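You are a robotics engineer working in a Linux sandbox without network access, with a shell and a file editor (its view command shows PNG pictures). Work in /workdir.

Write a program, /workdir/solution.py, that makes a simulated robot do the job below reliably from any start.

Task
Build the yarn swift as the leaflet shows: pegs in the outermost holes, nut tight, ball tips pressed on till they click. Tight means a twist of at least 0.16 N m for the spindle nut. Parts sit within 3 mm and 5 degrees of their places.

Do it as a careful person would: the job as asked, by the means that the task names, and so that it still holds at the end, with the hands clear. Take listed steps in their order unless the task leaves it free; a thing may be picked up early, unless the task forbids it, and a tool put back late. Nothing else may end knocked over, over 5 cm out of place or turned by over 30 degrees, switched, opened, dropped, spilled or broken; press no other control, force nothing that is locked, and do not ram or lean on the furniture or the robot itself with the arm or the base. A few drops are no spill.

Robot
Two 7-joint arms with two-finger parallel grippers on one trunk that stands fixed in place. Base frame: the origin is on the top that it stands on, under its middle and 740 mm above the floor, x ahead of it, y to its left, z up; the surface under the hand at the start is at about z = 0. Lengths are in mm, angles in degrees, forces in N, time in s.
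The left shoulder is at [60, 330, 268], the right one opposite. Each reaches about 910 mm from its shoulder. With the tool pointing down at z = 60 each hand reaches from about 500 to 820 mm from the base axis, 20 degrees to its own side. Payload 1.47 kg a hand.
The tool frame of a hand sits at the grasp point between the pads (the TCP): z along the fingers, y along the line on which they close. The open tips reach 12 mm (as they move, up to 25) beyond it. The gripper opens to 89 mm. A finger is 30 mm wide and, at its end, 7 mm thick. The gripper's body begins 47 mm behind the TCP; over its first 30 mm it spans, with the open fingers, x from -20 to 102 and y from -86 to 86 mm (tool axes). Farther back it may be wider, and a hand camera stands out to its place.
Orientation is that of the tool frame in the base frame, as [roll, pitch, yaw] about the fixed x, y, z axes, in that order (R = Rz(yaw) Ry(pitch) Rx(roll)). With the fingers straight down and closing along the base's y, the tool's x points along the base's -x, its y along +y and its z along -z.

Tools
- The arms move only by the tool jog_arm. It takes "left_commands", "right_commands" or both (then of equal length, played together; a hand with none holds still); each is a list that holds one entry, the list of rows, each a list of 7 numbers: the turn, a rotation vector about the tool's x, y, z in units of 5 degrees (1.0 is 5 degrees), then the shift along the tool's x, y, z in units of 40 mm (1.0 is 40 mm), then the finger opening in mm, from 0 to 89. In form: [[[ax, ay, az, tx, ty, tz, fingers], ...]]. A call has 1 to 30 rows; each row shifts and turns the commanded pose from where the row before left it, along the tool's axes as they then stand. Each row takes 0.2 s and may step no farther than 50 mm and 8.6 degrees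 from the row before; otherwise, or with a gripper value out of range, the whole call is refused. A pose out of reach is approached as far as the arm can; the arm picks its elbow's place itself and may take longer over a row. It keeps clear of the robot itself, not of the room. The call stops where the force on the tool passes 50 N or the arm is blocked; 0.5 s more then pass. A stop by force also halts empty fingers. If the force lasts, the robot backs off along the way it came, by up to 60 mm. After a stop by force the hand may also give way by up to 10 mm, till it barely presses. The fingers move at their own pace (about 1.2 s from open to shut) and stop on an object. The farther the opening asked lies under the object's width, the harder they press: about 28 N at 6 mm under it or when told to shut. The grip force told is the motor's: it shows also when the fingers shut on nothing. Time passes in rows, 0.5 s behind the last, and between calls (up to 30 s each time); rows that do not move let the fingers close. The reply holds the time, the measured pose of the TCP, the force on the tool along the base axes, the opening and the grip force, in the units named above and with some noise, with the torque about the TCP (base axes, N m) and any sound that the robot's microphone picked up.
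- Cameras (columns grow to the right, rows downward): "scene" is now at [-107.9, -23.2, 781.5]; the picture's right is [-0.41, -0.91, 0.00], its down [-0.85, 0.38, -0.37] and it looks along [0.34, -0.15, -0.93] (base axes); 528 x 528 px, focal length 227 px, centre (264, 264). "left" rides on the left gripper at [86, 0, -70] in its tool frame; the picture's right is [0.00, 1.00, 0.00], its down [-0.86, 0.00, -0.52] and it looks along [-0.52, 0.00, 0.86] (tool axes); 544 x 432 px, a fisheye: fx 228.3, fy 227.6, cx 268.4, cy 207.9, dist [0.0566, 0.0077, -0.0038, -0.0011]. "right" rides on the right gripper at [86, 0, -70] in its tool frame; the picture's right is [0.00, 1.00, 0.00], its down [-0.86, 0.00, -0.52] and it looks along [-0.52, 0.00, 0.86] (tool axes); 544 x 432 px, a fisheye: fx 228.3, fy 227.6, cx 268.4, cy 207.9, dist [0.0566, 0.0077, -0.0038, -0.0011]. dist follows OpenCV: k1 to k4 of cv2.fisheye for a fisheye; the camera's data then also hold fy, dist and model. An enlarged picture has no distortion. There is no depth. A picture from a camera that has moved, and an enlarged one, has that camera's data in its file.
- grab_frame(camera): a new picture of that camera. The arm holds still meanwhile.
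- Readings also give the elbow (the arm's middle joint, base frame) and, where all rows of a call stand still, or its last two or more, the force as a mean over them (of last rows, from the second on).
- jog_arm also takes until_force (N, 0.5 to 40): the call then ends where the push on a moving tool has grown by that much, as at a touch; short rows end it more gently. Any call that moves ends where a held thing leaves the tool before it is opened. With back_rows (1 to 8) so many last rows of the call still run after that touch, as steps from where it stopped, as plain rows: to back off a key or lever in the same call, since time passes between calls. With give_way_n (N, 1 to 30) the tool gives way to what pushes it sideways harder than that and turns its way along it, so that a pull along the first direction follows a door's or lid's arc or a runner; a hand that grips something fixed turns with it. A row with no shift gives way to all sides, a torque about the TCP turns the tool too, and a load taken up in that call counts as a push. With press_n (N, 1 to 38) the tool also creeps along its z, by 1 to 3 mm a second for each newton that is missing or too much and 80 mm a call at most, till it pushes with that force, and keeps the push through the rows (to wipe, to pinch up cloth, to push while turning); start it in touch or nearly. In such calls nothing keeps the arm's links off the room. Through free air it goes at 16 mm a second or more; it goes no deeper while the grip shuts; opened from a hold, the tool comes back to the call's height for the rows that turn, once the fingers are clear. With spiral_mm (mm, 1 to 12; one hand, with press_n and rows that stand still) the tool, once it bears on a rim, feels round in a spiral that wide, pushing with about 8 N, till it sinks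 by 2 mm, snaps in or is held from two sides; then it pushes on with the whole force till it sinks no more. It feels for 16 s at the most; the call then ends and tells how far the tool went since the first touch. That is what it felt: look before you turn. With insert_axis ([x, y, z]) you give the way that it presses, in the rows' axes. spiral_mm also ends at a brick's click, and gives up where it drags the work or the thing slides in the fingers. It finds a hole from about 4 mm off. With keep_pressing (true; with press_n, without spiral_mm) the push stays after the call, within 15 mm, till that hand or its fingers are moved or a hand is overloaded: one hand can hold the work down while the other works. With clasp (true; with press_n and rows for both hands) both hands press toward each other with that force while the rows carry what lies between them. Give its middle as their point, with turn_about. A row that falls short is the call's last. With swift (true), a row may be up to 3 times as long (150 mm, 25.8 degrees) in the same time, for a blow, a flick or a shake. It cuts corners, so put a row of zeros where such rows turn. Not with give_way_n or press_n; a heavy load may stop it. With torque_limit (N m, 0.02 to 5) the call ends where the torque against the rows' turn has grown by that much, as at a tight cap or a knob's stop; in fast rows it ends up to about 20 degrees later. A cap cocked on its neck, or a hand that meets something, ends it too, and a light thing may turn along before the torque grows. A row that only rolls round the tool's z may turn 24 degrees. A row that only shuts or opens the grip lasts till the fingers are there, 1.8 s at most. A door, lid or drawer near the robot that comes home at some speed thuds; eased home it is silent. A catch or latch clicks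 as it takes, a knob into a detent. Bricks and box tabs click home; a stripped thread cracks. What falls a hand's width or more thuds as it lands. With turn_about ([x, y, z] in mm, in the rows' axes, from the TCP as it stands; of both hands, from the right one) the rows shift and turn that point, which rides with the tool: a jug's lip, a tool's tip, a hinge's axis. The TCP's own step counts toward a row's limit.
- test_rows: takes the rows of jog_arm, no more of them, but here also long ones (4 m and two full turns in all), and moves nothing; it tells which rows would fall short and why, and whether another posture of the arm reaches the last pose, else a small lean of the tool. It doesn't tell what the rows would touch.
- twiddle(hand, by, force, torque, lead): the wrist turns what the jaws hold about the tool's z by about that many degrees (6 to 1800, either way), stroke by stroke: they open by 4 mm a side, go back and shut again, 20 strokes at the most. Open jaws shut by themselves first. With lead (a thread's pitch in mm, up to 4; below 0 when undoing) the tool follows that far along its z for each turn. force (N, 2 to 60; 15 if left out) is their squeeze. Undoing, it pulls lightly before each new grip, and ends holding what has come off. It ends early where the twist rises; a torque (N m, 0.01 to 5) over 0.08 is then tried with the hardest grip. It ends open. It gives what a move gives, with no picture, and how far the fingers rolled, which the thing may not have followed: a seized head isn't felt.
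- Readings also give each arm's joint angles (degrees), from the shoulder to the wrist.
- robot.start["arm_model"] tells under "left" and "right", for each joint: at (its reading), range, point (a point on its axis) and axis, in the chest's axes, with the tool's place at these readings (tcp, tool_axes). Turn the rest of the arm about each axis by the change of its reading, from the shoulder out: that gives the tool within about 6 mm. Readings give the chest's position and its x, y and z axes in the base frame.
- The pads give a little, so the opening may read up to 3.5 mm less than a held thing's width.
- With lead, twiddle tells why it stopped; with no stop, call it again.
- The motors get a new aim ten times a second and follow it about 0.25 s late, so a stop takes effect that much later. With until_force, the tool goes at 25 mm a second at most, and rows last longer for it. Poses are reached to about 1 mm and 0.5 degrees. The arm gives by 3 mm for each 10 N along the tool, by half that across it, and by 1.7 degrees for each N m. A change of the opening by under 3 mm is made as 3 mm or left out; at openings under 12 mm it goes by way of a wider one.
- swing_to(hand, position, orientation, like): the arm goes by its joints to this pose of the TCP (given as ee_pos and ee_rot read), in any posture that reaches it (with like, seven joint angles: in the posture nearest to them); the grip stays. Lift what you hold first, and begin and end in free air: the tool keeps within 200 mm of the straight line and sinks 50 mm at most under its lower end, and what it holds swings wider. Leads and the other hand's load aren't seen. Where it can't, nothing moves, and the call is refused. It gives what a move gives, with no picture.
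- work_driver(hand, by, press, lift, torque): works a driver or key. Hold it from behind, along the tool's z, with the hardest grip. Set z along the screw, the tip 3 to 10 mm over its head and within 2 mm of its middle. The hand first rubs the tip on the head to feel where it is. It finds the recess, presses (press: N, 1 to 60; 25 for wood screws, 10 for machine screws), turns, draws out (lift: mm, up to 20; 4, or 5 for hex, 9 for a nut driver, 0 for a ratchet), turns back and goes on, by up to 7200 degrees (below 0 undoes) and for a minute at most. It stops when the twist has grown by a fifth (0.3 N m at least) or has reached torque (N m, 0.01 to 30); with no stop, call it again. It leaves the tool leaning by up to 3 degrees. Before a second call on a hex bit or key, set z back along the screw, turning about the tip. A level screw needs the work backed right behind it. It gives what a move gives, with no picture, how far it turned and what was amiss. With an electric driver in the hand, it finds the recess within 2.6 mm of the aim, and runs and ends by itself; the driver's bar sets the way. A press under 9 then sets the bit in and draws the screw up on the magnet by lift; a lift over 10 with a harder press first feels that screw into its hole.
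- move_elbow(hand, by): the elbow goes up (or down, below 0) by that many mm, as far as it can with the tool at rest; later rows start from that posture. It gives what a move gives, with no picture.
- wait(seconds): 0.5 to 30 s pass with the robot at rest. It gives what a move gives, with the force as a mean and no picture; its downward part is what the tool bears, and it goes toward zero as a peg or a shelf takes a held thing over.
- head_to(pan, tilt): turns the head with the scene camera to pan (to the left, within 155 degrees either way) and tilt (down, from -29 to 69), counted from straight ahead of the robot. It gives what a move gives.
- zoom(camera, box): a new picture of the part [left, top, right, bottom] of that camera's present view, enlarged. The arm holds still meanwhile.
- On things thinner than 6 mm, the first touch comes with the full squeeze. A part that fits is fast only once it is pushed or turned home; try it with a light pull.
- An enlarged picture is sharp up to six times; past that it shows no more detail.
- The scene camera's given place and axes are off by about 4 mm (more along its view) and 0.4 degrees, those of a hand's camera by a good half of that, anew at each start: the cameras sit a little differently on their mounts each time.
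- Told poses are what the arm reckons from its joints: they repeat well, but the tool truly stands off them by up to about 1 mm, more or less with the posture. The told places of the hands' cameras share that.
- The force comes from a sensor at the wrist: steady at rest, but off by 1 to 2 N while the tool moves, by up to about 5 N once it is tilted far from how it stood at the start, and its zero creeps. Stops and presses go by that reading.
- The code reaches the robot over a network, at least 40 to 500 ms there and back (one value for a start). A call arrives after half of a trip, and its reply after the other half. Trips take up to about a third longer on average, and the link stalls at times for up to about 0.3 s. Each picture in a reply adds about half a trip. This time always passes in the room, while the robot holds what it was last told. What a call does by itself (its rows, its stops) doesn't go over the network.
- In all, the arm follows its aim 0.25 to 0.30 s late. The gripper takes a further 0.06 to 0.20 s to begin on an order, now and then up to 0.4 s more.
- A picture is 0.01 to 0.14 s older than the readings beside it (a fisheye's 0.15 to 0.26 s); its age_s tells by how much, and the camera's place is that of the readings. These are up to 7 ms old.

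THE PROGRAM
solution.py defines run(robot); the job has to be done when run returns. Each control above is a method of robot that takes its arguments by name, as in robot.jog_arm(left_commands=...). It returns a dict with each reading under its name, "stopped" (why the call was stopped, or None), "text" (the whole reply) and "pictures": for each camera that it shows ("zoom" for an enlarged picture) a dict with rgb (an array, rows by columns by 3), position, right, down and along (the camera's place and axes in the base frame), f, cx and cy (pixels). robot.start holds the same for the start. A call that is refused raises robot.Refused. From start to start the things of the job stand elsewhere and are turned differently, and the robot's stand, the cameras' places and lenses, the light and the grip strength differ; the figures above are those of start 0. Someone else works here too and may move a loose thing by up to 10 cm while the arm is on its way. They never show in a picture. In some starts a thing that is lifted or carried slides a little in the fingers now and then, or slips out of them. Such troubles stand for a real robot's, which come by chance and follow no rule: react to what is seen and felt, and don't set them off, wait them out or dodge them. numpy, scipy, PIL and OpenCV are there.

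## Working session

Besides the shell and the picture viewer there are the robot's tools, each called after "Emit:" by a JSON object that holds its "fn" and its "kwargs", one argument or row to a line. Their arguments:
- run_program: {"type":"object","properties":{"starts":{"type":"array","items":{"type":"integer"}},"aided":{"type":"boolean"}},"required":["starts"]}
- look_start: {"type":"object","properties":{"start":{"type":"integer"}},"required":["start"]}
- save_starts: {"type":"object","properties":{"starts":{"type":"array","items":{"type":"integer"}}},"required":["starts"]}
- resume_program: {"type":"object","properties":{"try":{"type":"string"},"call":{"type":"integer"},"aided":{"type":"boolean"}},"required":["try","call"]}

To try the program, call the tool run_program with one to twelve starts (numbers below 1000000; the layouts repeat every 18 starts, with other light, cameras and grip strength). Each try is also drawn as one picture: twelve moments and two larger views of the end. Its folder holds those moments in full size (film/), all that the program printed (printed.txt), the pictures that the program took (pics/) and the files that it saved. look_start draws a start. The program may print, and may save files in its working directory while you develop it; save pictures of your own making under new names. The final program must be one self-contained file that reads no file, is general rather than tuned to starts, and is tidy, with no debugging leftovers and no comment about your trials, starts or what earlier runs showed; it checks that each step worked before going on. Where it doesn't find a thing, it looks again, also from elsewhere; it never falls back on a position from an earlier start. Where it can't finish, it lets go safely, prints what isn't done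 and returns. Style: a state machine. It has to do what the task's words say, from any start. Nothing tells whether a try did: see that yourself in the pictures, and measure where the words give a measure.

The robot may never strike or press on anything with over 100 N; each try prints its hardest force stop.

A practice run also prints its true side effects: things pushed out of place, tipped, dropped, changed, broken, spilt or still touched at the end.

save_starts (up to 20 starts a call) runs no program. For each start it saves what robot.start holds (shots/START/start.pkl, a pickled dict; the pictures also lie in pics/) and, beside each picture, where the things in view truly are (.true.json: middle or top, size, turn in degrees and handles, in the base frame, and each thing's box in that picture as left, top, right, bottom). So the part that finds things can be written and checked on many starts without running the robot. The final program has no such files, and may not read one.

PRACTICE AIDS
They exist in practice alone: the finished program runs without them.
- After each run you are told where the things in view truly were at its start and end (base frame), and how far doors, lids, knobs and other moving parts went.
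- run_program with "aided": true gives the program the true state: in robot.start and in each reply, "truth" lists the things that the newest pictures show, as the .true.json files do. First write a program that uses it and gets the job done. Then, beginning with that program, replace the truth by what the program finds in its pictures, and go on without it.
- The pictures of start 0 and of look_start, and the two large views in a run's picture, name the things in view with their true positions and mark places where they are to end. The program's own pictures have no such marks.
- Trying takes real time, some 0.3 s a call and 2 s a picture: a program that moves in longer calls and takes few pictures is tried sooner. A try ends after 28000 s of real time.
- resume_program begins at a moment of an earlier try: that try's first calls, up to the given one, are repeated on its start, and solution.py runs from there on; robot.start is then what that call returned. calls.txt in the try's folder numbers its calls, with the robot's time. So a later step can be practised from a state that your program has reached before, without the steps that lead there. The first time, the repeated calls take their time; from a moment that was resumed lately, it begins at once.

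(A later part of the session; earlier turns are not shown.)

```bash
cd /workdir && cat src/20_vision.py
```

```text
# ---------------------------------------------------------------- pictures

# Colours as log(R/G), log(G/B) and log(G) against the table's: (middle, spread).
COLOURS = {
    'table': ((0, 0, -.1), (.09, .09, .7)),
    'white': ((.17, .2, .7), (.08, .09, .3)),
    'paper': ((.2, .27, .45), (.08, .1, .35)),
    'pine': ((.32, .48, .5), (.09, .14, .3)),
    'walnut': ((.42, .32, -.3), (.12, .11, .45)),
    'oak': ((.4, .52, -.15), (.1, .13, .4)),
    'cherry': ((.68, .52, -.4), (.13, .18, .5)),
    'red': ((1.08, .24, -.7), (.22, .14, .6)),
    'brass': ((.45, 1.15, -.1), (.17, .35, .6)),
}
TO_TONES = np.array([[1, 0, 0], [-1, 1, 1], [0, -1, 0]], np.float32)


def sample(image, pixels):
    """The image at pixel places of any shape; NaN outside of it."""
    spots = pixels.reshape(-1, pixels.shape[-2], 2).astype(np.float32)
    found = cv2.remap(image, spots, None, cv2.INTER_LINEAR, borderValue=(np.nan,) * 4)
    return found.reshape(pixels.shape[:-1] + image.shape[2:])


class Picture:
    """A pinhole picture, its camera's told pose and the correction of that pose."""

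    def __init__(self, data, mount=np.eye(4), gripper=None):
        self.gripper = gripper
        axes = np.stack([data['right'], data['down'], data['along']], 1)
        self.told = frame(data['position'], Rot.from_matrix(axes).as_matrix())
        self.pose = self.told @ mount
        self.focal, self.centre = data['f'], np.array([data['cx'], data['cy']]) - .5
        self.rgb = np.asarray(data['rgb'], np.float32)

    def project(self, points):
        local = (points - place_of(self.pose)) @ self.pose[:3, :3]
        return self.focal * local[..., :2] / np.maximum(local[..., 2:], 1e-3) + self.centre

    def scale(self, point):
        """Pixels per mm at a point."""
        return self.focal / ((point - place_of(self.pose)) @ self.pose[:3, 2])

    def hides(self, points):
        """Which points lie behind the fingers or the body of the camera's own gripper."""
        if self.gripper is None:
            return np.zeros(len(points), bool)
        tool, opening, reach = self.gripper
        points, eye = carry(inv(tool), points), carry(inv(tool), place_of(self.pose))
        x, y, z = np.moveaxis(eye + (points - eye)[:, None] * np.linspace(.3, 1, 60)[:, None], -1, 0)
        out = abs(y) - opening / 2
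        finger = (abs(x) < 16) & (z < reach + 1) & (out > -.5) & (out < np.interp(z, (-30, -5, reach), (45, 14, 9)))
        return np.any(finger | (x < 21) & (z < -45), 1)

    def tones(self, blur):
        return np.log(cv2.GaussianBlur(self.rgb, (0, 0), blur) + 6) @ TO_TONES

    def table_tone(self):
        """The tone of the blue table top, which serves as the white balance."""
        tones = self.tones(2)[::4, ::4].reshape(-1, 3)
        warmth = tones[:, 0] + tones[:, 1]
        return np.median(tones[warmth < np.percentile(warmth, 8) + .13], 0)

    def slopes(self, blur):
        """Structure tensor (xx, xy, yy) of the colour, with light and shade counting less."""
        image = np.log(cv2.GaussianBlur(self.rgb, (0, 0), blur) + 20) @ TO_TONES
        image *= np.float32([1, 1, .4]) * blur
        dy, dx = np.gradient(image, axis=(0, 1))
        return np.stack([(dx * dx).sum(2), (dx * dy).sum(2), (dy * dy).sum(2)], 2)


def likeness(tones, *colours):
    """How much each tone looks like one of the colours, from 0 to 1."""
    miss = np.min([np.sum(((tones - COLOURS[c][0]) / COLOURS[c][1]) ** 2, -1) for c in colours], 0)
    return np.nan_to_num(1 / (1 + (miss / 5) ** 3)).astype(np.float32)


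# ---------------------------------------------------------------- finding things from afar

# Seen from above at a height: a rectangle, or a disc (no width), of some colours on the table.
# A sighting counts from the least score on.
Patch = namedtuple('Patch', 'colours height length width least')
PATCHES = {
    'foot': Patch(('walnut',), 18, 300, 40, .66),
    'arm': Patch(('pine',), 15, 440, 34, .6),
    'rack': Patch(('oak', 'cherry'), 20, 232, 50, .5),
    'leaflet': Patch(('paper',), 0, 420, 10, .6),
    'spacer': Patch(('cherry',), 20, 40, 0, .6),
    'washer': Patch(('white',), 6, 32, 0, .75),
    'nut': Patch(('brass',), 8, 26, 0, .55),
    'ball': Patch(('red',), 12, 26, 0, .4),
    'peg': Patch(('cherry',), 9, 108, 14, .6),
    'tipped base': Patch(('walnut',), 30, 300, 24, .66),
}
CELL = 2.5
Sighting = namedtuple('Sighting', 'score pose')


def patch_points(kind):
    """Sample points inside a thing's patch and around it."""
    length, width = PATCHES[kind].length, PATCHES[kind].width
    if not width:
        rim = flat(np.arange(0, 360, 22.5))[:, :2]
        return (np.vstack([rim * length * .27, rim * length * .38]),
                np.vstack([rim * (length * .62 + 4), rim * (length * .62 + 8)]))
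    along = np.linspace(4 - length / 2, length / 2 - 4, 16)
    ends = [(s * (length / 2 + gap), 0) for s in (1, -1) for gap in (6, 9, 12, 16)]
    if kind == 'leaflet':
        return np.array([(x, 5) for x in along]), np.array([(x, -9) for x in along] + ends)
    inside = [(x, s * (width / 2 - 5)) for x in along for s in (1, -1)]
    return np.array(inside), np.array([(x, s * (width / 2 + 9)) for x in along for s in (1, -1)] + ends)


def sight(picture, kind, count, strictness):
    """The best places of a kind of thing in a picture from high up."""
    colours, height, length, width, least = PATCHES[kind]
    eye = place_of(picture.pose)
    corner = np.array([-300., eye[1] - 700])
    cells = np.stack(np.meshgrid(np.arange(450), np.arange(560), indexing='ij'), -1)
    ground = np.dstack([corner + CELL * cells, np.full(cells.shape[:2], height)])
    tones = sample(picture.tones(.8), picture.project(ground)) - picture.table_tone()
    own = likeness(tones, *colours)
    around = likeness(tones, 'table', *(('cherry',) if kind == 'rack' else ()))
    inside, outside = patch_points(kind)

    def rate(spots, yaws):
        turns = upright((0, 0, 0), yaws)[:, :2, :2] / CELL
        means = [np.nan_to_num(sample(image, (spots[:, None] + points @ turns.transpose(0, 2, 1))[..., ::-1])).mean(1)
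                 for image, points in ((own, inside), (around, outside))]
        return means[0] * means[1]

    step = 2 if width else 1
    seeds = np.argwhere(cv2.blur(own, (5, 5))[::step, ::step] > .25)[:30000] * step
    if not len(seeds):
        return []
    yaws = [0] if not width else np.arange(-140, -39, 3) if kind == 'leaflet' else np.arange(0, 180, 3)
    scores = np.array([rate(seeds, np.full(len(seeds), yaw)) for yaw in yaws])
    best, found = scores.max(0), []
    fine = lattice(*[np.linspace(-3, 3, 13)] * 2, np.linspace(-3, 3, 13) if width else [0])
    while len(found) < count and best.max() > .15:
        i = best.argmax()
        trials = fine + [*seeds[i], yaws[scores[:, i].argmax()]]
        rates = rate(trials[:, :2], trials[:, 2])
        x, y, yaw = trials[rates >= rates.max() * .97].mean(0)
        pose = upright([*(corner + CELL * np.array([x, y])), 0], yaw)
        found.append(Sighting(float(rates.max()), pose))
        local = abs((seeds - [x, y]) * CELL @ pose[:2, :2])
        best[(local[:, 0] < length * .7) & (local[:, 1] < (width or length) * .7)] = 0
    return [s for s in found if s.score > least * strictness]


def table_sides(pictures):
    """The y of the table's right and left edge, as far as the pictures show it."""
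    ys = np.arange(-1300., 1300, 10)
    ground = np.stack(np.meshgrid(np.arange(0., 700, 10), ys, [0.]), -1)[:, :, 0]
    blue = np.max([likeness(sample(p.tones(.8), p.project(ground)) - p.table_tone(), 'table') for p in pictures], 0)
    rows = ys[np.sum(blue > .6, 1) >= 8]
    if not len(rows):
        raise Trouble('the table is not in view')
    return rows.min(), rows.max()


# ---------------------------------------------------------------- measuring from near by

def outline(solids, pose, eye):
    """Points on the edges that an eye sees of a body, and their directions, in its own frame."""
    eye = carry(inv(pose), eye)
    points, tangents = (np.vstack(v) for v in zip(*(e for s in solids for e in s.edges(eye))))
    rays = points[:, None] + unit(eye - points)[:, None] * np.geomspace(1.2, 110, 22)[:, None]
    seen = ~np.any([s.holds(rays).any(1) for s in solids], 0)
    return points[seen], tangents[seen]


def edge_strength(slopes, pixels, normals):
    xx, xy, yy = np.moveaxis(sample(slopes, pixels), -1, 0)
    u, v = normals[..., 0], normals[..., 1]
    across = np.maximum(xx * u * u + 2 * xy * u * v + yy * v * v, 0)
    return np.sqrt(across) - np.sqrt(np.maximum(xx + yy - across, 0))


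class Trace:
    """A body's outline in one picture, and the picture's edges next to it."""
    MARGIN = 6

    def __init__(self, picture, solids, pose):
        self.picture = picture
        points, tangents = outline(solids, pose, place_of(picture.pose))
        pixels = picture.project(carry(pose, points))
        inside = np.all((pixels > self.MARGIN) & (pixels < len(picture.rgb) - self.MARGIN), 1)
        inside &= ~picture.hides(carry(pose, points))
        self.points, self.pixels = points[inside], pixels[inside]
        ahead = picture.project(carry(pose, self.points + .1 * tangents[inside])) - self.pixels
        self.normals = unit(ahead[:, ::-1] * [1, -1])
        self.scale = picture.scale(carry(pose, self.points))

    def snap(self, slopes, span):
        """Takes for each point the strongest edge within span mm across the outline."""
        offsets = np.linspace(-span, span, 33)
        steps = self.normals[:, None] * (self.scale[:, None] * offsets)[..., None]
        strength = np.nan_to_num(edge_strength(slopes, self.pixels[:, None] + steps, self.normals[:, None]))
        peaks = np.zeros_like(strength)
        middle = strength[:, 1:-1]
        peaks[:, 1:-1] = middle * ((middle >= strength[:, 2:]) & (middle >= strength[:, :-2]))
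        rows, best = np.arange(len(peaks)), (peaks * (1 - .6 * (offsets / span) ** 2)).argmax(1)
        self.edges = self.pixels + steps[rows, best]
        self.weights = np.clip(peaks[rows, best] / .02 - .2, 0, 1)

    def misses(self, pose):
        pixels = self.picture.project(carry(pose, self.points))
        return np.sum((pixels - self.edges) * self.normals, 1) / self.scale


Fit = namedtuple('Fit', 'pose support traces')


def fit(pictures, solids, guess, spread, search, about=np.eye(4)):
    """Lays a body's outline on the edges in the pictures.

    spread tells how far the pose may be off, as shift and turn of a frame about that rides on the body.
    The shifts up to search (by axis) are tried out first. support is the share of the outline found.
    """
    spread, six = np.array(spread, float), np.zeros(6)
    free = spread > 0
    traces = [Trace(p, solids, guess) for p in pictures]
    if min(len(t.points) for t in traces) < 12:
        return Fit(guess, 0., traces)
    step = max(.5, max(search) / 20)
    grid = lattice(*[np.arange(-(s // step), s // step + 1) * step for s in search])
    score = 0
    for t in traces:
        few = slice(None, None, 1 + len(t.points) // 250)
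        pixels = t.picture.project(carry(guess, t.points[few] + grid[:, None] @ about[:3, :3].T))
        blur = max(1.2, .8 * step * np.median(t.scale))
        strength = np.nan_to_num(edge_strength(t.picture.slopes(blur), pixels, t.normals[few]))
        score = score + (strength / (abs(strength) + .04)).mean(1)
    six[:3] = grid[np.argmax(score)]
    slopes = [p.slopes(1.5) for p in pictures]

    def pose_at(values):
        six[free] = values
        return guess @ about @ nudge(six) @ inv(about)

    def residuals(values):
        pose = pose_at(values)
        return np.concatenate([t.weights * t.misses(pose) for t in traces] + [.25 * values / spread[free]])

    pose = guess @ about @ nudge(six) @ inv(about)
    for span in (2.5, 1.6, 1., .7):
        traces = [Trace(p, solids, pose) for p in pictures]
        if min(len(t.points) for t in traces) < 12:
            return Fit(guess, 0., traces)
        for t, s in zip(traces, slopes):
            t.snap(s, span)
        pose = pose_at(least_squares(residuals, six[free], loss='cauchy', f_scale=span / 4, max_nfev=12).x)
    support = min(np.mean(t.weights * (abs(t.misses(pose)) < .5)) for t in traces)
    return Fit(pose, float(support), traces)


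def shows(picture, solids, pose):
    """The share of a body's outline that the picture shows at a pose."""
    trace = Trace(picture, solids, pose)
    if len(trace.points) < 12:
        return 0.
    trace.snap(picture.slopes(1.5), 1.5)
    return float(np.mean(trace.weights * (abs(trace.misses(pose)) < 1.2)))


def best_turn(picture, solids, pose, span):
    """The pose, turned about its z by up to span, at which a body's outline lies best on the picture's edges."""
    slopes, poses = picture.slopes(3), pose @ upright((0, 0, 0), np.arange(-span, span + .1, .75))

    def score(trial):
        trace = Trace(picture, solids, trial)
        if len(trace.points) < 12:
            return -1
        strength = np.nan_to_num(edge_strength(slopes, trace.pixels[None], trace.normals))
        return np.mean(strength / (abs(strength) + .04))

    return max(poses, key=score)


def fit_rest(picture, part):
    """The fit of that way to rest on the table which explains most of a part's edges."""
    ground, fits = part.pose @ inv(part.rest), []
    for tilt in RESTS[part.name]:
        rest, turned = resting(part.name, tilt), bool(tilt % 180)
        spread = (8, 8, 0, 0, 0, 8 * bool(turned or part.kind.length))
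        for yaw in range(0, 360, 360 if not turned else 90 if part.name in ('base', 'peg') else 15):
            guess = ground @ upright((0, 0, 0), yaw) @ rest
            fits.append(fit([picture], part.kind.solids, guess, spread, (15, 15, 0), inv(rest)))
    return max(fits, key=lambda f: len(f.traces[0].points) * (f.support - .5) + 4 * f.pose[2, 2] - 99 * (not f.support))


def fit_mount(pictures, solids, guess):
    """Corrects a camera's place on its hand from pictures of one body: the correction and the body's pose."""
    spread = np.array([2.5] * 3 + [.25] * 3 + [30, 30, .3, 5])
    values = np.zeros(10)

    def pose_at(v):
        for picture in pictures:
            picture.pose = picture.told @ nudge(v[:6])
        return guess @ upright(v[6:9], v[9])

    def residuals(v):
        pose = pose_at(v)
        return np.concatenate([t.weights * t.misses(pose) for t in traces] + [.5 * v / spread])

    for search in (10, 2):
        pose = pose_at(values)
        fits = [fit([p], solids, pose, (5, 5, 1.5, 0, 0, 2), (search, search, 0)) for p in pictures]
        traces = [f.traces[0] for f in fits if f.support > .35]
        if len(traces) < 3:
            raise Trouble('the spindle is not seen well enough to check the camera')
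        values = least_squares(residuals, values, loss='soft_l1', f_scale=.25, max_nfev=30).x
    return nudge(values[:6]), pose_at(values)
```

```bash
cd /workdir && cat src/30_arms.py src/40_room.py
```

```text
# ---------------------------------------------------------------- the arms

class Chain:
    """One arm's joints, built from the model that the robot gives."""

    def __init__(self, model, chest):
        self.at = np.array(model['at'])
        self.limits = np.array(model['range'])
        self.points = np.array(model['point']) + chest
        self.axes = unit(np.array(model['axis']))
        self.tcp = np.array(model['tcp']) + chest
        self.tool = Rot.from_matrix(np.array(model['tool_axes']).T).as_matrix()
        self.shoulder = self.points[0]
        points, axes, tool = (v[0] for v in self.forward(np.zeros((1, 7))))
        self.signs = np.sign([axes[0, 2], axes[4, 2], axes[6, 2]])
        self.upper, self.fore = points[3] - points[1], points[4] - points[3]
        self.wrist = place_of(tool) - points[4]

    def forward(self, q):
        """Joint points, joint axes and tool poses for rows of joint angles."""
        turn, shift = np.tile(np.eye(3), (len(q), 1, 1)), np.zeros((len(q), 3))
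        points, axes = [], []
        for j in range(7):
            points.append(turn @ self.points[j] + shift)
            axes.append(turn @ self.axes[j])
            step = Rot.from_rotvec(np.outer(q[:, j] - self.at[j], self.axes[j]), degrees=True)
            turn = turn @ step.as_matrix()
            shift = points[-1] - turn @ self.points[j]
        return np.stack(points, 1), np.stack(axes, 1), frame(turn @ self.tcp + shift, turn @ self.tool)

    def inverse(self, poses):
        """Joint angles with the elbow upright for tool poses, and which of them are in reach."""
        poses = np.reshape(poses, (-1, 4, 4))
        z = poses[:, :3, 2]
        upper, fore = norm(self.upper), norm(self.fore)
        hub = place_of(poses) - self.wrist[2] * z - self.shoulder
        out = unit(hub * [1, 1, 0])
        side = unit(out - z * dot(out, z)[:, None])
        for _ in range(8):
            wrist = hub + self.wrist[0] * side
            ahead, span = np.sign(dot(wrist, out)), np.maximum(norm(wrist), 1.)
            azimuth = heading_of(wrist * ahead[:, None])
            rise = np.arctan2(norm(wrist[:, :2]) * ahead, wrist[:, 2])
            a, b = (np.arccos(np.clip((m * m + span ** 2 - n * n) / (2 * m * span), -1, 1))
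                    for m, n in ((upper, fore), (fore, upper)))
            pitch = rise + b - math.atan2(self.fore[0], self.fore[2])
            axis = flat(azimuth) * np.sin(pitch)[:, None] + UP * np.cos(pitch)[:, None]
            normal = flat(azimuth + 90)
            hinge = np.cross(axis, z)
            hinge = unit(hinge * np.sign(dot(hinge, normal))[:, None] + 1e-3 * normal)
            before, side = side, unit(np.cross(z, hinge))

        def angle(start, end, about):
            return np.degrees(np.arctan2(dot(np.cross(start, end), about), dot(start, end)))

        shoulder = np.degrees(rise - a - math.atan2(self.upper[0], self.upper[2]))
        q = np.stack([azimuth * self.signs[0], shoulder, 0 * azimuth, np.degrees(pitch) - shoulder,
                      angle(normal, hinge, axis) * self.signs[1], angle(axis, z, hinge),
                      angle(side, poses[:, :3, 0], z) * self.signs[2]], 1)
        ok = (span < upper + fore - 12) & (span > 90) & (norm(side - before) < .01)
        ok &= np.all((q > self.limits[:, 0] + 4) & (q < self.limits[:, 1] - 4), 1)
        return q, ok


SHUT_TIP = 24.3


def tip_reach(opening):
    """How far the fingertips stand beyond the TCP."""
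    return float(np.interp(opening, (22, 32, 45, 60, 75, 89), (25, 24.7, 23.5, 20.9, 17, 12)))


class Hand:
    """An arm with its gripper and camera. aim is the pose that the motors were last given."""

    def __init__(self, robot, name, readings):
        self.robot, self.name, self.readings = robot, name, readings
        self.chain = Chain(robot.start['arm_model'][name], np.array(robot.start['chest position']))
        lens = robot.start['pictures'][name]
        self.eye = inv(self.pose) @ Picture(lens).told
        self.lens = np.array([[lens['f'], 0, lens['cx']], [0, lens['fy'], lens['cy']], [0, 0, 1]])
        self.distortion, self.picture_size = np.array(lens['dist'], float), lens['rgb'].shape[1::-1]
        self.mount = np.eye(4)
        self.aim, self.opening, self.trail = self.pose, min(self.width, 89.), []
        self.load, self.load_pose, self.clicked = None, None, False

    def reading(self, what):
        return np.array(self.readings[f'{self.name}_{what}'], float)

    @property
    def pose(self):
        return frame(self.reading('ee_pos'), Rot.from_euler('xyz', self.reading('ee_rot'), degrees=True).as_matrix())

    @property
    def joints(self):
        return self.reading('joint angles')

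    @property
    def width(self):
        return float(self.reading('width'))

    @property
    def thrust(self):
        """How hard the hand presses down."""
        return float(self.reading('contact_force')[2])

    @property
    def holding(self):
        return self.load is not None and self.width > 3 and self.reading('finger_force') > 10

    def call(self, control, **arguments):
        try:
            reply = getattr(self.robot, control)(**arguments)
        except self.robot.Refused as refusal:
            raise Trouble(f'{control} was refused: {refusal}') from refusal
        self.readings.update({key: value for key, value in reply.items() if key != 'pictures'})
        heard = reply['text'].partition('heard:')[2]
        self.clicked |= 'snap' in heard or 'click' in heard
        return reply

    def jog(self, poses, **options):
        """One row to each of the poses. Tells why the call stopped early, if it did."""
        rows = [[*(turn_between(a, b) / 5), *(place_of(inv(a) @ b) / 40), self.opening]
                for a, b in zip([self.aim, *poses], poses)]
        stopped = self.call('jog_arm', **{f'{self.name}_commands': [np.array(rows).tolist()]}, **options)['stopped']
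        if 'press_n' in options:
            self.aim = self.pose
        elif stopped:
            way = unit(place_of(poses[-1]) - place_of(self.aim))
            self.aim = shifted(self.aim, way * dot(way, place_of(self.pose) - place_of(self.aim)))
        else:
            self.aim = poses[-1]
        if norm(place_of(self.aim) - place_of(self.pose)) > 8 + .6 * norm(self.reading('contact_force')):
            self.aim = self.pose
            return stopped or 'fell short'
        return stopped

    def glide(self, goal, step=30., **options):
        """Moves in a straight line, by step mm a row. Tells why it stopped early, if it did."""
        count = math.ceil(max(norm(place_of(goal) - place_of(self.aim)) / step,
                              norm(turn_between(self.aim, goal)) / min(step / 2, 7), 1e-3))
        poses = [between(self.aim, goal, (k + 1) / count) for k in range(count)]
        for first in range(0, count, 30):
            stopped = self.jog(poses[first:first + 30], **options)
            if stopped:
                return stopped
        return None

    def move(self, goal, step=30., **options):
        stopped = self.glide(goal, step, **options)
        if stopped:
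            raise Trouble(f'the {self.name} hand was stopped: {stopped}')

    def home_in(self, goal, tolerance=.35):
        """Comes down on a pose, again and again with the miss taken out, as the joints have play."""
        aim = goal
        for _ in range(3):
            self.move(raised(aim, 8))
            self.jog([raised(aim, 4), aim])
            miss = place_of(goal) - place_of(self.pose)
            if norm(miss[:2]) < tolerance:
                break
            aim = shifted(aim, .7 * miss)

    def swing(self, goal, joints):
        angles = Rot.from_matrix(goal[:3, :3]).as_euler('xyz', degrees=True)
        stopped = self.call('swing_to', hand=self.name, position=place_of(goal).tolist(),
                            orientation=angles.tolist(), like=joints.tolist())['stopped']
        self.aim = self.pose if stopped else goal
        if stopped:
            raise Trouble(f'the {self.name} arm was stopped: {stopped}')

    def set_fingers(self, opening):
        self.opening = float(np.clip(opening, 0, 89))
        for _ in range(3):
            before = self.width
            self.jog([self.aim] * 2)
            if abs(self.width - self.opening) < 2 or abs(self.width - before) < .5 or self.reading('finger_force') > 15:
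                break

    def look(self, point, radius):
        """An enlarged picture of what lies within radius of a point."""
        local = carry(inv(self.pose @ self.eye), point)
        middle = cv2.fisheye.distortPoints(local[None, None, :2] / max(local[2], 1.), self.lens, self.distortion)[0, 0]
        half = int(np.clip(self.lens[0, 0] * radius / norm(local), 36, 140))
        corner = np.clip(middle - half, 0, np.array(self.picture_size) - 2 * half).astype(int)
        return self.zoom([*corner.tolist(), *(corner + 2 * half).tolist()])

    def zoom(self, box):
        data = self.call('zoom', camera=self.name, box=box)['pictures']['zoom']
        return Picture(data, self.mount, (self.pose, self.width, tip_reach(self.width)))


class Push:
    """A push at the end of an arm. The cross tips on its spindle under it, so the hand follows that arc.

    seat is the tool's pose with the part home and the cross level; height tells how far the part is from home.
    """
    PLAY, SLACK, GIVE = 4.3, .7, .11

    def __init__(self, hand, hub, seat, height):
        out = unit((place_of(seat) - hub) * [1, 1, 0])
        self.hand, self.seat, self.pivot, self.axis = hand, seat, hub + 10 * out, np.cross(UP, out)
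        self.rest, self.lead = hand.thrust, UP * height
        self.follow([self.tipped(shifted(seat, self.lead), angle) for angle in np.linspace(0, self.PLAY, 10)])

    def tipped(self, pose, angle):
        return frame(self.pivot) @ nudge([0, 0, 0, *(self.axis * angle)]) @ frame(-self.pivot) @ pose

    def follow(self, poses):
        stopped = self.hand.jog(poses)
        if stopped:
            raise Trouble(f'the push was stopped: {stopped}')
        self.force = self.hand.thrust - self.rest
        self.angle = self.PLAY + self.SLACK + self.GIVE * self.force
        *self.drift, self.height = place_of(self.tipped(self.hand.pose, -self.angle)) - place_of(self.seat)

    def press(self, force, lowest):
        """Goes deeper till the part clicks, the force is reached or the height is down to lowest."""
        while not self.hand.clicked and self.force < force and self.height > lowest:
            by = np.clip(.6 * (force - self.force), 1, 2.5)
            self.lead = self.lead - [*(.4 * np.array(self.drift)), by]
            self.follow([self.tipped(shifted(self.seat, self.lead + UP * left), self.angle) for left in (by / 2, 0)])

    def rock(self, radius):
        """Circles about the line of the push, to free a part that has tilted or caught on an edge."""
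        leads = [*(self.lead + radius * flat(np.arange(0, 361, 45))), self.lead]
        self.follow([self.tipped(shifted(self.seat, lead), self.angle) for lead in leads])

    def ease_off(self):
        """Takes the force off and lets the cross come back level."""
        slack = UP * self.height
        self.hand.jog([self.tipped(shifted(self.seat, slack + (self.lead - slack) * max(2 * share - 1, 0)), self.angle * share)
                       for share in np.linspace(1, 0, 12)])


# ---------------------------------------------------------------- keeping clear of things

# A box about a pose; radius rounds its upright edges outward and pad all of them.
Obstacle = namedtuple('Obstacle', 'pose half radius pad', defaults=(0., 0.))
TABLE_FAR, WALL_GAP = 750., 85.
# Nearer than this to the other arm, or to a shoulder's column, the robot may refuse a move.
ARM_GAP, COLUMN_GAP = 64., 16.
LEAFLET_SLANT, LEAFLET_LEAN = 305., 30.


def post(x, y, radius, bottom, top):
    return Obstacle(frame((x, y, (bottom + top) / 2)), (0, 0, (top - bottom) / 2), radius)


MAST = [post(0, 0, 52, 0, 98), Obstacle(nudge([-72, 0, 450, 0, -4.6, 0]), (0, 0, 380), 34.)]


def obstacles_of(name, pose):
    kind = KINDS[name]
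    if name == 'leaflet':
        sheet = pose @ nudge([0, 0, 0, -LEAFLET_LEAN, 0, 0]) @ frame((0, 0, LEAFLET_SLANT / 2))
        return [Obstacle(sheet, (kind.length / 2, 2, LEAFLET_SLANT / 2)),
                Obstacle(pose @ frame((0, 230, kind.top / 2)), (kind.length / 2, 80, kind.top / 2))]
    middle, half = pose @ frame((0, 0, (kind.bottom + kind.top) / 2)), (kind.top - kind.bottom) / 2
    if not kind.length:
        return [Obstacle(middle, (0, 0, half), kind.width / 2)]
    found = [Obstacle(middle, (kind.length / 2, kind.width / 2, half))]
    if name == 'base':
        found.append(Obstacle(pose @ frame((0, 0, SPINDLE_TOP / 2)), (0, 0, SPINDLE_TOP / 2), 4.))
    return found


def gaps(obstacles, balls):
    """The least distance between the obstacles and each row of balls (x, y, z, radius)."""
    centres = balls[..., :3].reshape(-1, 3).T
    least = np.full(centres.shape[1], 999.)
    for o in obstacles:
        x, y, z = abs(o.pose[:3, :3].T @ (centres - place_of(o.pose)[:, None])) - np.reshape(o.half, (3, 1))
        side = np.sqrt(np.maximum(x, 0) ** 2 + np.maximum(y, 0) ** 2) + np.minimum(np.maximum(x, y), 0) - o.radius
        gap = np.sqrt(np.maximum(side, 0) ** 2 + np.maximum(z, 0) ** 2) + np.minimum(np.maximum(side, z), 0)
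        least = np.minimum(least, gap - o.pad)
    return (least.reshape(balls.shape[:-1]) - balls[..., 3]).min(-1)


def placed(poses, balls):
    """Balls given in a frame, at each of that frame's poses."""
    centres = balls[:, :3] @ np.swapaxes(poses[..., :3, :3], -1, -2) + place_of(poses)[..., None, :]
    return np.concatenate([centres, np.broadcast_to(balls[:, 3:], centres.shape[:-1] + (1,))], -1)


def part_balls(name):
    kind = KINDS[name]
    if kind.length:
        end = (kind.length - kind.width) / 2 + 4
        return np.array([(x, 0, kind.top / 2, kind.width / 2) for x in np.linspace(-end, end, int(end / 10))])
    heights = np.arange(kind.bottom + 7, kind.top, 14) if name == 'peg' else [kind.top / 2]
    return np.array([(0, 0, z, kind.width / 2) for z in heights])


def gripper_balls(opening):
    pad, tip, knuckle = opening / 2, tip_reach(opening), 33 + .43 * opening
    half = [(x, pad + 3.5, tip - 4, 4) for x in (-11, 0, 11)]
    half += [(x, pad + 6, tip - back, 6.5) for x in (-9, 9) for back in (15, 27)]
    half += [(0, pad + 16, -14, 15), (0, knuckle, -34, 16), (0, 28, -64, 20), (0, 16, -112, 34), (-34, 8, -92, 20)]
    middle = [(0, 0, -66, 19), (50, 0, -80, 18), (86, 0, -72, 20), (0, 0, -160, 44)]
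    return np.array(half + [(x, -y, z, r) for x, y, z, r in half] + middle)


def arm_balls(chain, q):
    """Balls along the upper arm and along the rest of the arm, and the tool's poses."""
    points, axes, tool = chain.forward(q)
    shoulder, top, elbow, wrist, hub = (points[:, j] for j in (1, 2, 3, 4, 6))
    fore = unit(axes[:, 4] * np.sign(dot(axes[:, 4], wrist - elbow))[:, None])

    def stack(*balls):
        return np.stack([np.c_[centre, np.full(len(q), radius)] for centre, radius in balls], 1)

    upper = stack((shoulder, 68), *((shoulder + (top - shoulder) * share, 62) for share in (.25, .5, .75)))
    rest = stack((elbow, 80), *((wrist - fore * back, 56) for back in (280, 210, 140, 70)), (wrist, 60),
                 (hub, 44), (hub - tool[:, :3, 2] * 50, 48), (hub - tool[:, :3, 2] * 97, 56))
    return upper, rest, tool


def shortest_way(chain, nodes, clearance, margin):
    """The joint angles on the way from the first node to the second; near these two it may pass closer than margin."""
    allowed = np.minimum(clearance(nodes) - 3, margin)
    cost = norm((nodes[:, None] - nodes) * [1, 1, 1, .7, .3, .3, .3]) + 25
    clear = set()
    while True:
        before = dijkstra(cost, indices=0, return_predecessors=True)[1]
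        if before[1] < 0:
            return None
        path = [1]
        while path[0]:
            path.insert(0, before[path[0]])
        for a, b in set(zip(path, path[1:])) - clear:
            line = np.linspace(nodes[a], nodes[b], 6 + int(abs(nodes[b] - nodes[a]).max() / 2))
            gone = np.r_[0, np.cumsum(norm(np.diff(place_of(chain.forward(line)[2]), axis=0)))] * margin / 250
            if np.any(clearance(line) < np.minimum(np.minimum(allowed[a] + gone, allowed[b] + gone[-1] - gone), margin)):
                cost[a, b] = cost[b, a] = 0
                break
            clear.add((a, b))
        else:
            return nodes[path[1:]]


class Room:
    """What stands where, and ways for the arms between it."""
    MARGIN = 25.

    def __init__(self, hands, table_sides):
        self.hands, self.table_sides, self.leeway = hands, table_sides, 0.
        self.parts = [Part(name) for name in KIT]

    def named(self, *names):
        return [part for part in self.parts if part.name in names]

    def missing(self):
        return [part for part in self.parts if part.pose is None]

    def shapes(self, parts):
        return [o for part in parts if part.pose is not None for o in obstacles_of(part.name, part.pose)]

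    def take_stock(self, pictures):
        """Looks for the missing parts in pictures from high up."""
        seen = {}
        for part in self.missing():
            patch = part.kind.patch
            same = [other for other in self.parts if other.kind.patch == patch]
            if patch not in seen:
                mounted = self.shapes(other for other in same if other.fitted)
                seen[patch] = [s for picture in pictures for s in sight(picture, patch, len(same) + 2) if gaps(
                    mounted, np.linspace([*place_of(s.pose), 6], [*place_of(picture.pose), 6], 60)) > 0]
            taken = MAST + self.columns() + self.shapes(self.parts)
            free = [s for s in seen[patch] if gaps(taken, np.array([[*place_of(s.pose)[:2], 3, 6]])) > 0]
            if free:
                self.put(part, max(free, key=lambda s: s.score - .1 * sum(
                    norm(place_of(s.pose - miss)) < 15 for miss in part.misses)).pose)

    def put(self, part, pose):
        """Notes where a part was found. The rack takes its pegs along."""
        if part.name == 'rack' and part.misses:
            before = part.misses[-1]
            pose = upright(place_of(pose), yaw_of(before) + wrap(yaw_of(pose) - yaw_of(before), 180))
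            for peg in self.racked():
                peg.pose = pose @ inv(before) @ peg.pose
        elif part.name == 'rack':
            self.parts += [Part('peg', pose @ frame((x, 0, part.kind.top))) for x in RACK_PLACES]
        part.pose = pose

    def racked(self):
        return [peg for peg in self.named('peg') if not peg.fitted and peg.pose is not None and tilt_of(peg.pose) < 10]

    def walls(self):
        return [Obstacle(frame((0, self.table_sides[0] - WALL_GAP - 500, 0)), (2000, 500, 2000)),
                Obstacle(frame((TABLE_FAR + WALL_GAP + 500, 0, 0)), (500, 2000, 2000))]

    def columns(self):
        return [post(*hand.chain.shoulder[:2], 64, 0, 290) for hand in self.hands]

    def obstacles(self, hand, without=()):
        """Everything that a hand's arm has to keep clear of, but the table."""
        found = self.walls() + MAST + [column._replace(pad=COLUMN_GAP - self.leeway) for column in self.columns()]
        for other in self.hands:
            if other is not hand:
                upper, rest, tool = arm_balls(other.chain, other.joints[None])
                balls = np.vstack([upper[0], rest[0], placed(tool[0], gripper_balls(other.opening)[-8:])])
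                found += [Obstacle(frame(ball[:3]), (0, 0, 0), 0., ball[3] + ARM_GAP - self.leeway) for ball in balls]
        return found + self.shapes(part for part in self.parts if part is not hand.load and part not in without)

    def clearance(self, hand, q, obstacles, tool_balls):
        """How far the arm, with these balls at its tool, keeps from the obstacles and from itself."""
        upper, rest, tool = arm_balls(hand.chain, q)
        carried = placed(tool, tool_balls)
        apart = norm(carried[:, :, None, :3] - upper[:, None, :, :3]) - carried[:, :, None, 3] - upper[:, None, :, 3]
        return np.minimum.reduce([gaps(obstacles, np.hstack([rest, carried])), apart.min((1, 2)),
                                  gaps(self.walls(), upper) + self.MARGIN])

    def route(self, hand, start, goal, obstacles, tool_balls):
        """Joint angles to swing through, one after the other, from start to goal; or None."""
        obstacles = obstacles + [Obstacle(frame((0, 0, -500)), (2000, 2000, 500))]
        ends = hand.chain.forward(np.stack([start, goal]))[2]
        vias = [raised(end, by) for end in ends for by in (40, 90, 150, 220)]
        vias += [shifted(end, (by, 0, by / 2)) for end in ends for by in (70, 150)]
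        foot = hand.chain.shoulder * [1, 1, 0]
        for share in (0, .5, 1):
            pose = hand.chain.forward((start + (goal - start) * share)[None])[2][0]
            out = unit(place_of(pose) * [1, 1, 0] - foot)
            vias += [frame(foot + out * radius + UP * z, pose[:3, :3])
                     for radius in (240, 340, 440) for z in (200, 290, 380)]
        q, ok = hand.chain.inverse(np.array(vias))
        q = np.vstack([q[ok], *hand.trail])

        def clearance(joints):
            return self.clearance(hand, joints, obstacles, tool_balls)

        for margin in (self.MARGIN, self.MARGIN / 3):
            path = shortest_way(hand.chain, np.vstack([start, goal, q[clearance(q) > margin]]), clearance, margin)
            if path is not None:
                return path
        return None

    def travel(self, hand, goal):
        """Swings a hand, with what it holds, to a pose in free air."""
        q, ok = hand.chain.inverse(goal)
        balls = gripper_balls(hand.width)
        if hand.load:
            balls = np.vstack([balls, placed(hand.load_pose, part_balls(hand.load.name))])
        path = self.route(hand, hand.joints, q[0], self.obstacles(hand), balls) if ok[0] else None
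        if path is None:
            raise Trouble(f'the {hand.name} hand has no free way to {place_of(goal).round()}')
        stops, hand.trail = [], [hand.joints, *path]
        for a, b in zip(hand.trail, path):
            count = 1 + int(abs(b - a)[0] / 75)
            stops += [a + (b - a) * (k + 1) / count for k in range(count)]
        for joints in stops[:-1]:
            hand.swing(hand.chain.forward(joints[None])[2][0], joints)
        hand.swing(goal, stops[-1])
```

```bash
cd /workdir && cat src/50_plan.py
```

```text
# ---------------------------------------------------------------- planning

HOVER, FINGER_PLAY, FINGER_HALF = 70., 14., 15.
ARM_LEVEL = 70.
QUARTERS = (0, 90, 180, 270)
LOWER_ARM, UPPER_ARM = 4, 5

# A step of the leaflet: the part, the step whose part carries it, and its place on that part.
Step = namedtuple('Step', 'name on place')
STEPS = [
    Step('base', None, np.eye(4)),
    Step('foot', 0, upright((0, 0, 0), 90)),
    Step('spacer', 0, frame((0, 0, 22))),
    Step('washer', 0, frame((0, 0, 62))),
    Step('lower arm', 0, frame((0, 0, ARM_LEVEL))),
    Step('upper arm', LOWER_ARM, upright((0, 0, 0), 90)),
    Step('washer', 0, frame((0, 0, ARM_LEVEL + 18))),
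    Step('nut', 0, frame((0, 0, ARM_LEVEL + 28))),
    *(Step('peg', arm, upright(flat(yaw) * PEG_RADIUS + UP * 18, yaw))
      for arm in (LOWER_ARM, UPPER_ARM) for yaw in (0, 180)),
    *(Step('ball', peg, frame((0, 0, PEG_SHOULDER))) for peg in range(8, 12)),
]

# How a part is taken: the width between the fingers, how low their tips may go, and the choices
# of lean, of the place along a bar and of the camera's heading.
Grip = namedtuple('Grip', 'width floor leans offsets headings', defaults=((0,), (0,)))
GRIPS = {
    'base': Grip(8.2, 58, (0, 15, 28), (0,), range(0, 180, 15)),
    'foot': Grip(40, 2.5, (0, 12), (68,)),
    'lower arm': Grip(34, 2, (0, 12, -12), (44, 70), (180, 0)),
    'upper arm': Grip(34, 2, (0, 12, -12), (44, 70), (180, 0)),
    'spacer': Grip(38, 27, (0, 12, -12)),
    'washer': Grip(32, 1, (0, 7, -7)),
    'nut': Grip(30.5, 3, (0,)),
    'peg': Grip(14, 45, (0, 15, -15, 30)),
    'ball': Grip(27.8, 1.5, (0, 12, -12)),
}
# Leans that only serve to fetch a small part out of a tight corner.
STEEP_LEANS = (0, 12, 20, 27, 33, -20, -27, -35, -45)

# hold is the tool's pose in the part's frame; pick and put are the tool's poses in the room.
Move = namedtuple('Move', 'score hand hold pick put')


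def holds_of(part, steep):
    """Tool poses in a part's frame, each with its drawback."""
    grip, found = GRIPS[part.name], []
    leans = STEEP_LEANS if steep and not part.kind.length else grip.leans
    for lean, offset, heading in product(leans, grip.offsets, grip.headings):
        # The fingers' lower corner stands so near that their slanting edge meets the part low down.
        side, a = math.copysign(1, lean), math.radians(abs(lean))
        beside = min(FINGER_HALF * math.cos(a), min(part.kind.top / 4, 4) / max(math.tan(a), .01))
        corner = downward((offset, 0, grip.floor) + flat(heading) * side * beside, heading, lean)
        found.append((corner @ frame((-side * FINGER_HALF, 0, -tip_reach(grip.width))),
                      abs(lean) * 12 / max(*leans, 1) + (offset - grip.offsets[0]) / 3))
    return found


def turns_of(name):
    return upright((0, 0, 0), np.arange(0., 360, 180 if KINDS[name].length else 15))


def rise_over(name, target):
    """How far over its place a part is brought, so that the camera sees that place."""
    if name in ('peg', 'ball') or target[2, 3] < 1 and name != 'foot':
        return 60.
    return SPINDLE_TOP - target[2, 3] + (30 if KINDS[name].length else 62 if name == 'spacer' else 42)


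def ease(room, hand, poses, rise, obstacles, opening):
    """How well a hand can work at each pose and above it: a score and the joint angles."""
    q, ok = hand.chain.inverse(np.concatenate([poses, raised(poses, rise)]))
    gap = np.full(len(q), -1.)
    if ok.any():
        gap[ok] = room.clearance(hand, q[ok], obstacles, gripper_balls(opening))
    gap = gap.reshape(2, -1).min(0)
    q = q[:len(poses)]
    score = np.minimum(gap, 20) - np.maximum(abs(q[:, 6]) - 60, 0) / 20 - np.maximum(abs(q[:, 3] - 104) - 64, 0) / 2
    return np.where(gap > 2, score, -np.inf), q


def moves_for(room, hand, part, target, steep=False):
    """Ways for one hand to bring a part to a target pose, the best first."""
    obstacles = room.obstacles(hand, without=[part])
    opening, turns = GRIPS[part.name].width + FINGER_PLAY, turns_of(part.name)
    below = [p for p in room.parts if p.fitted and norm(place_of(p.pose)[:2] - place_of(target)[:2]) < 10]
    beside = room.obstacles(hand, without=[part] + below)
    found = []
    for hold, drawback in holds_of(part, steep):
        picks, puts = part.pose @ turns @ hold, target @ turns @ hold
        pick_scores, pick_q = ease(room, hand, picks, HOVER, obstacles, opening)
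        if pick_scores.max() == -np.inf:
            continue
        put_scores, put_q = ease(room, hand, puts, rise_over(part.name, target), beside, opening)
        scores = pick_scores[:, None] + put_scores - abs(pick_q[:, None, 6] - put_q[:, 6]) / 40 - drawback
        for i, j in zip(*np.unravel_index(np.argsort(-scores, None)[:4], scores.shape)):
            if scores[i, j] > -np.inf:
                found.append(Move(scores[i, j], hand, hold, picks[i], puts[j]))
    return sorted(found, key=lambda move: -move.score)


def can_carry(room, part, move, target):
    """Whether a free way leads from where a part is lifted to where it is lowered."""
    ends = np.stack([raised(move.pick, HOVER), raised(move.put, rise_over(part.name, target))])
    q = move.hand.chain.inverse(ends)[0]
    balls = np.vstack([gripper_balls(GRIPS[part.name].width), placed(inv(move.hold), part_balls(part.name))])
    obstacles = room.obstacles(move.hand, without=[part])
    return (room.clearance(move.hand, q, obstacles, balls).min() > 1
            and room.route(move.hand, q[0], q[1], obstacles, balls) is not None)


def best_move(room, hand, parts, target, steep=False):
    """The best way for a hand to bring one of the parts to the target: the part and the move."""
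    options = [(part, move) for part in parts for move in moves_for(room, hand, part, target, steep)]
    options.sort(key=lambda option: -option[1].score)
    return next((option for option in options[:8] if can_carry(room, *option, target)), None)


def rank_sites(room, hand):
    """Poses for the base foot around where it lies, by the room that they leave the swift and the hand."""
    base, = room.named('base')
    grid = np.stack(np.meshgrid(np.arange(-100., 241, 10), np.arange(-200., 201, 10), np.arange(-85., 86, 5)), -1).reshape(-1, 3)
    sites = upright(place_of(base.pose) + grid * [1, 1, 0], yaw_of(base.pose) + grid[:, 2])
    fixed = room.walls() + MAST + room.columns()
    lying = fixed + room.shapes(p for p in room.parts if p is not base)
    standing = fixed + room.shapes(room.named('leaflet', 'rack'))
    standing += [post(*place_of(p.pose)[:2], 60 if p.kind.length else 30, 0, 200)
                 for p in room.named('lower arm', 'upper arm', 'washer', 'nut', 'peg', 'ball')]

    def cross(radii, z, radius):
        return np.array([(*(flat(yaw) * r)[:2], z, radius) for yaw in QUARTERS for r in radii])

    ends = placed(sites, cross([PEG_RADIUS], 0, 0))[..., :2]
    spans = norm(ends - hand.chain.shoulder[:2])
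    score = np.minimum.reduce([norm(place_of(sites)[:, :2] - hand.chain.shoulder[:2]) - 195,
                               spans.min(1) - 130, 620 - spans.max(1), ends[..., 0].min(1) - 60,
                               ends[..., 1].min(1) - room.table_sides[0], room.table_sides[1] - ends[..., 1].max(1)])
    for obstacles, balls in ((lying, cross(range(30, 140, 26), 11, 22)),
                             (standing, np.vstack([cross(range(80, 210, 25), 78, 19), cross([PEG_RADIUS], 170, 25)]))):
        open_ = score > 0
        score[open_] = np.minimum(score[open_], gaps(obstacles, placed(sites[open_], balls)))
    score = np.minimum(score, 45) - norm(grid[:, :2]) / 60 - abs(grid[:, 2]) / 40 - 999 * (score < 5)
    while score.max() > -100:
        best = score.argmax()
        yield sites[best]
        score[norm((grid - grid[best]) * [1, 1, 2]) < 35] = -999


def resting_places(room, near):
    """Poses on the table with room for the fingers around them, the nearest first."""
    right, left = room.table_sides
    spots = np.stack(np.meshgrid(np.arange(60., 520, 30), np.arange(right + 60, left - 60, 30), [0.]), -1).reshape(-1, 3)
    column = np.array([(0, 0, z, 60) for z in (10, 70, 130)])
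    spots = spots[gaps(MAST + room.columns() + room.shapes(room.parts), placed(frame(spots), column)) > 0]
    return frame(spots[np.argsort(norm(spots - near))])


def best_relay(room, worker, parts, target):
    """How a hand can set one of the parts down where the worker can take it: the part, the move and the place."""
    for hand, part in product(sorted(room.hands, key=lambda h: h is not worker), parts):
        for spot in resting_places(room, (place_of(part.pose) + place_of(target)) / 2)[:80:5]:
            onward = moves_for(room, worker, Part(part.name, spot), target)
            found = onward and onward[0].score > 10 and best_move(room, hand, [part], spot, steep=True)
            if found:
                return *found, spot
    return None


def rehearse(room, hand, site):
    """How many of the steps a hand can do with the base at a site."""
    room, built = copy(room), []
    room.parts = [copy(part) for part in room.parts]
    for step in STEPS:
        target = site if step.on is None else built[step.on].pose @ step.place
        spare = [part for part in room.named(step.name) if not part.fitted]
        found = best_move(room, hand, spare, target)
        if not found and (spare[0].kind.length or not any(
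                moves_for(room, hand, Part(step.name, spot), target) for spot in resting_places(room, place_of(site))[:60:10])):
            break
        part = found[0] if found else spare[0]
        part.pose, part.fitted = target, True
        built.append(part)
    return len(built)
```

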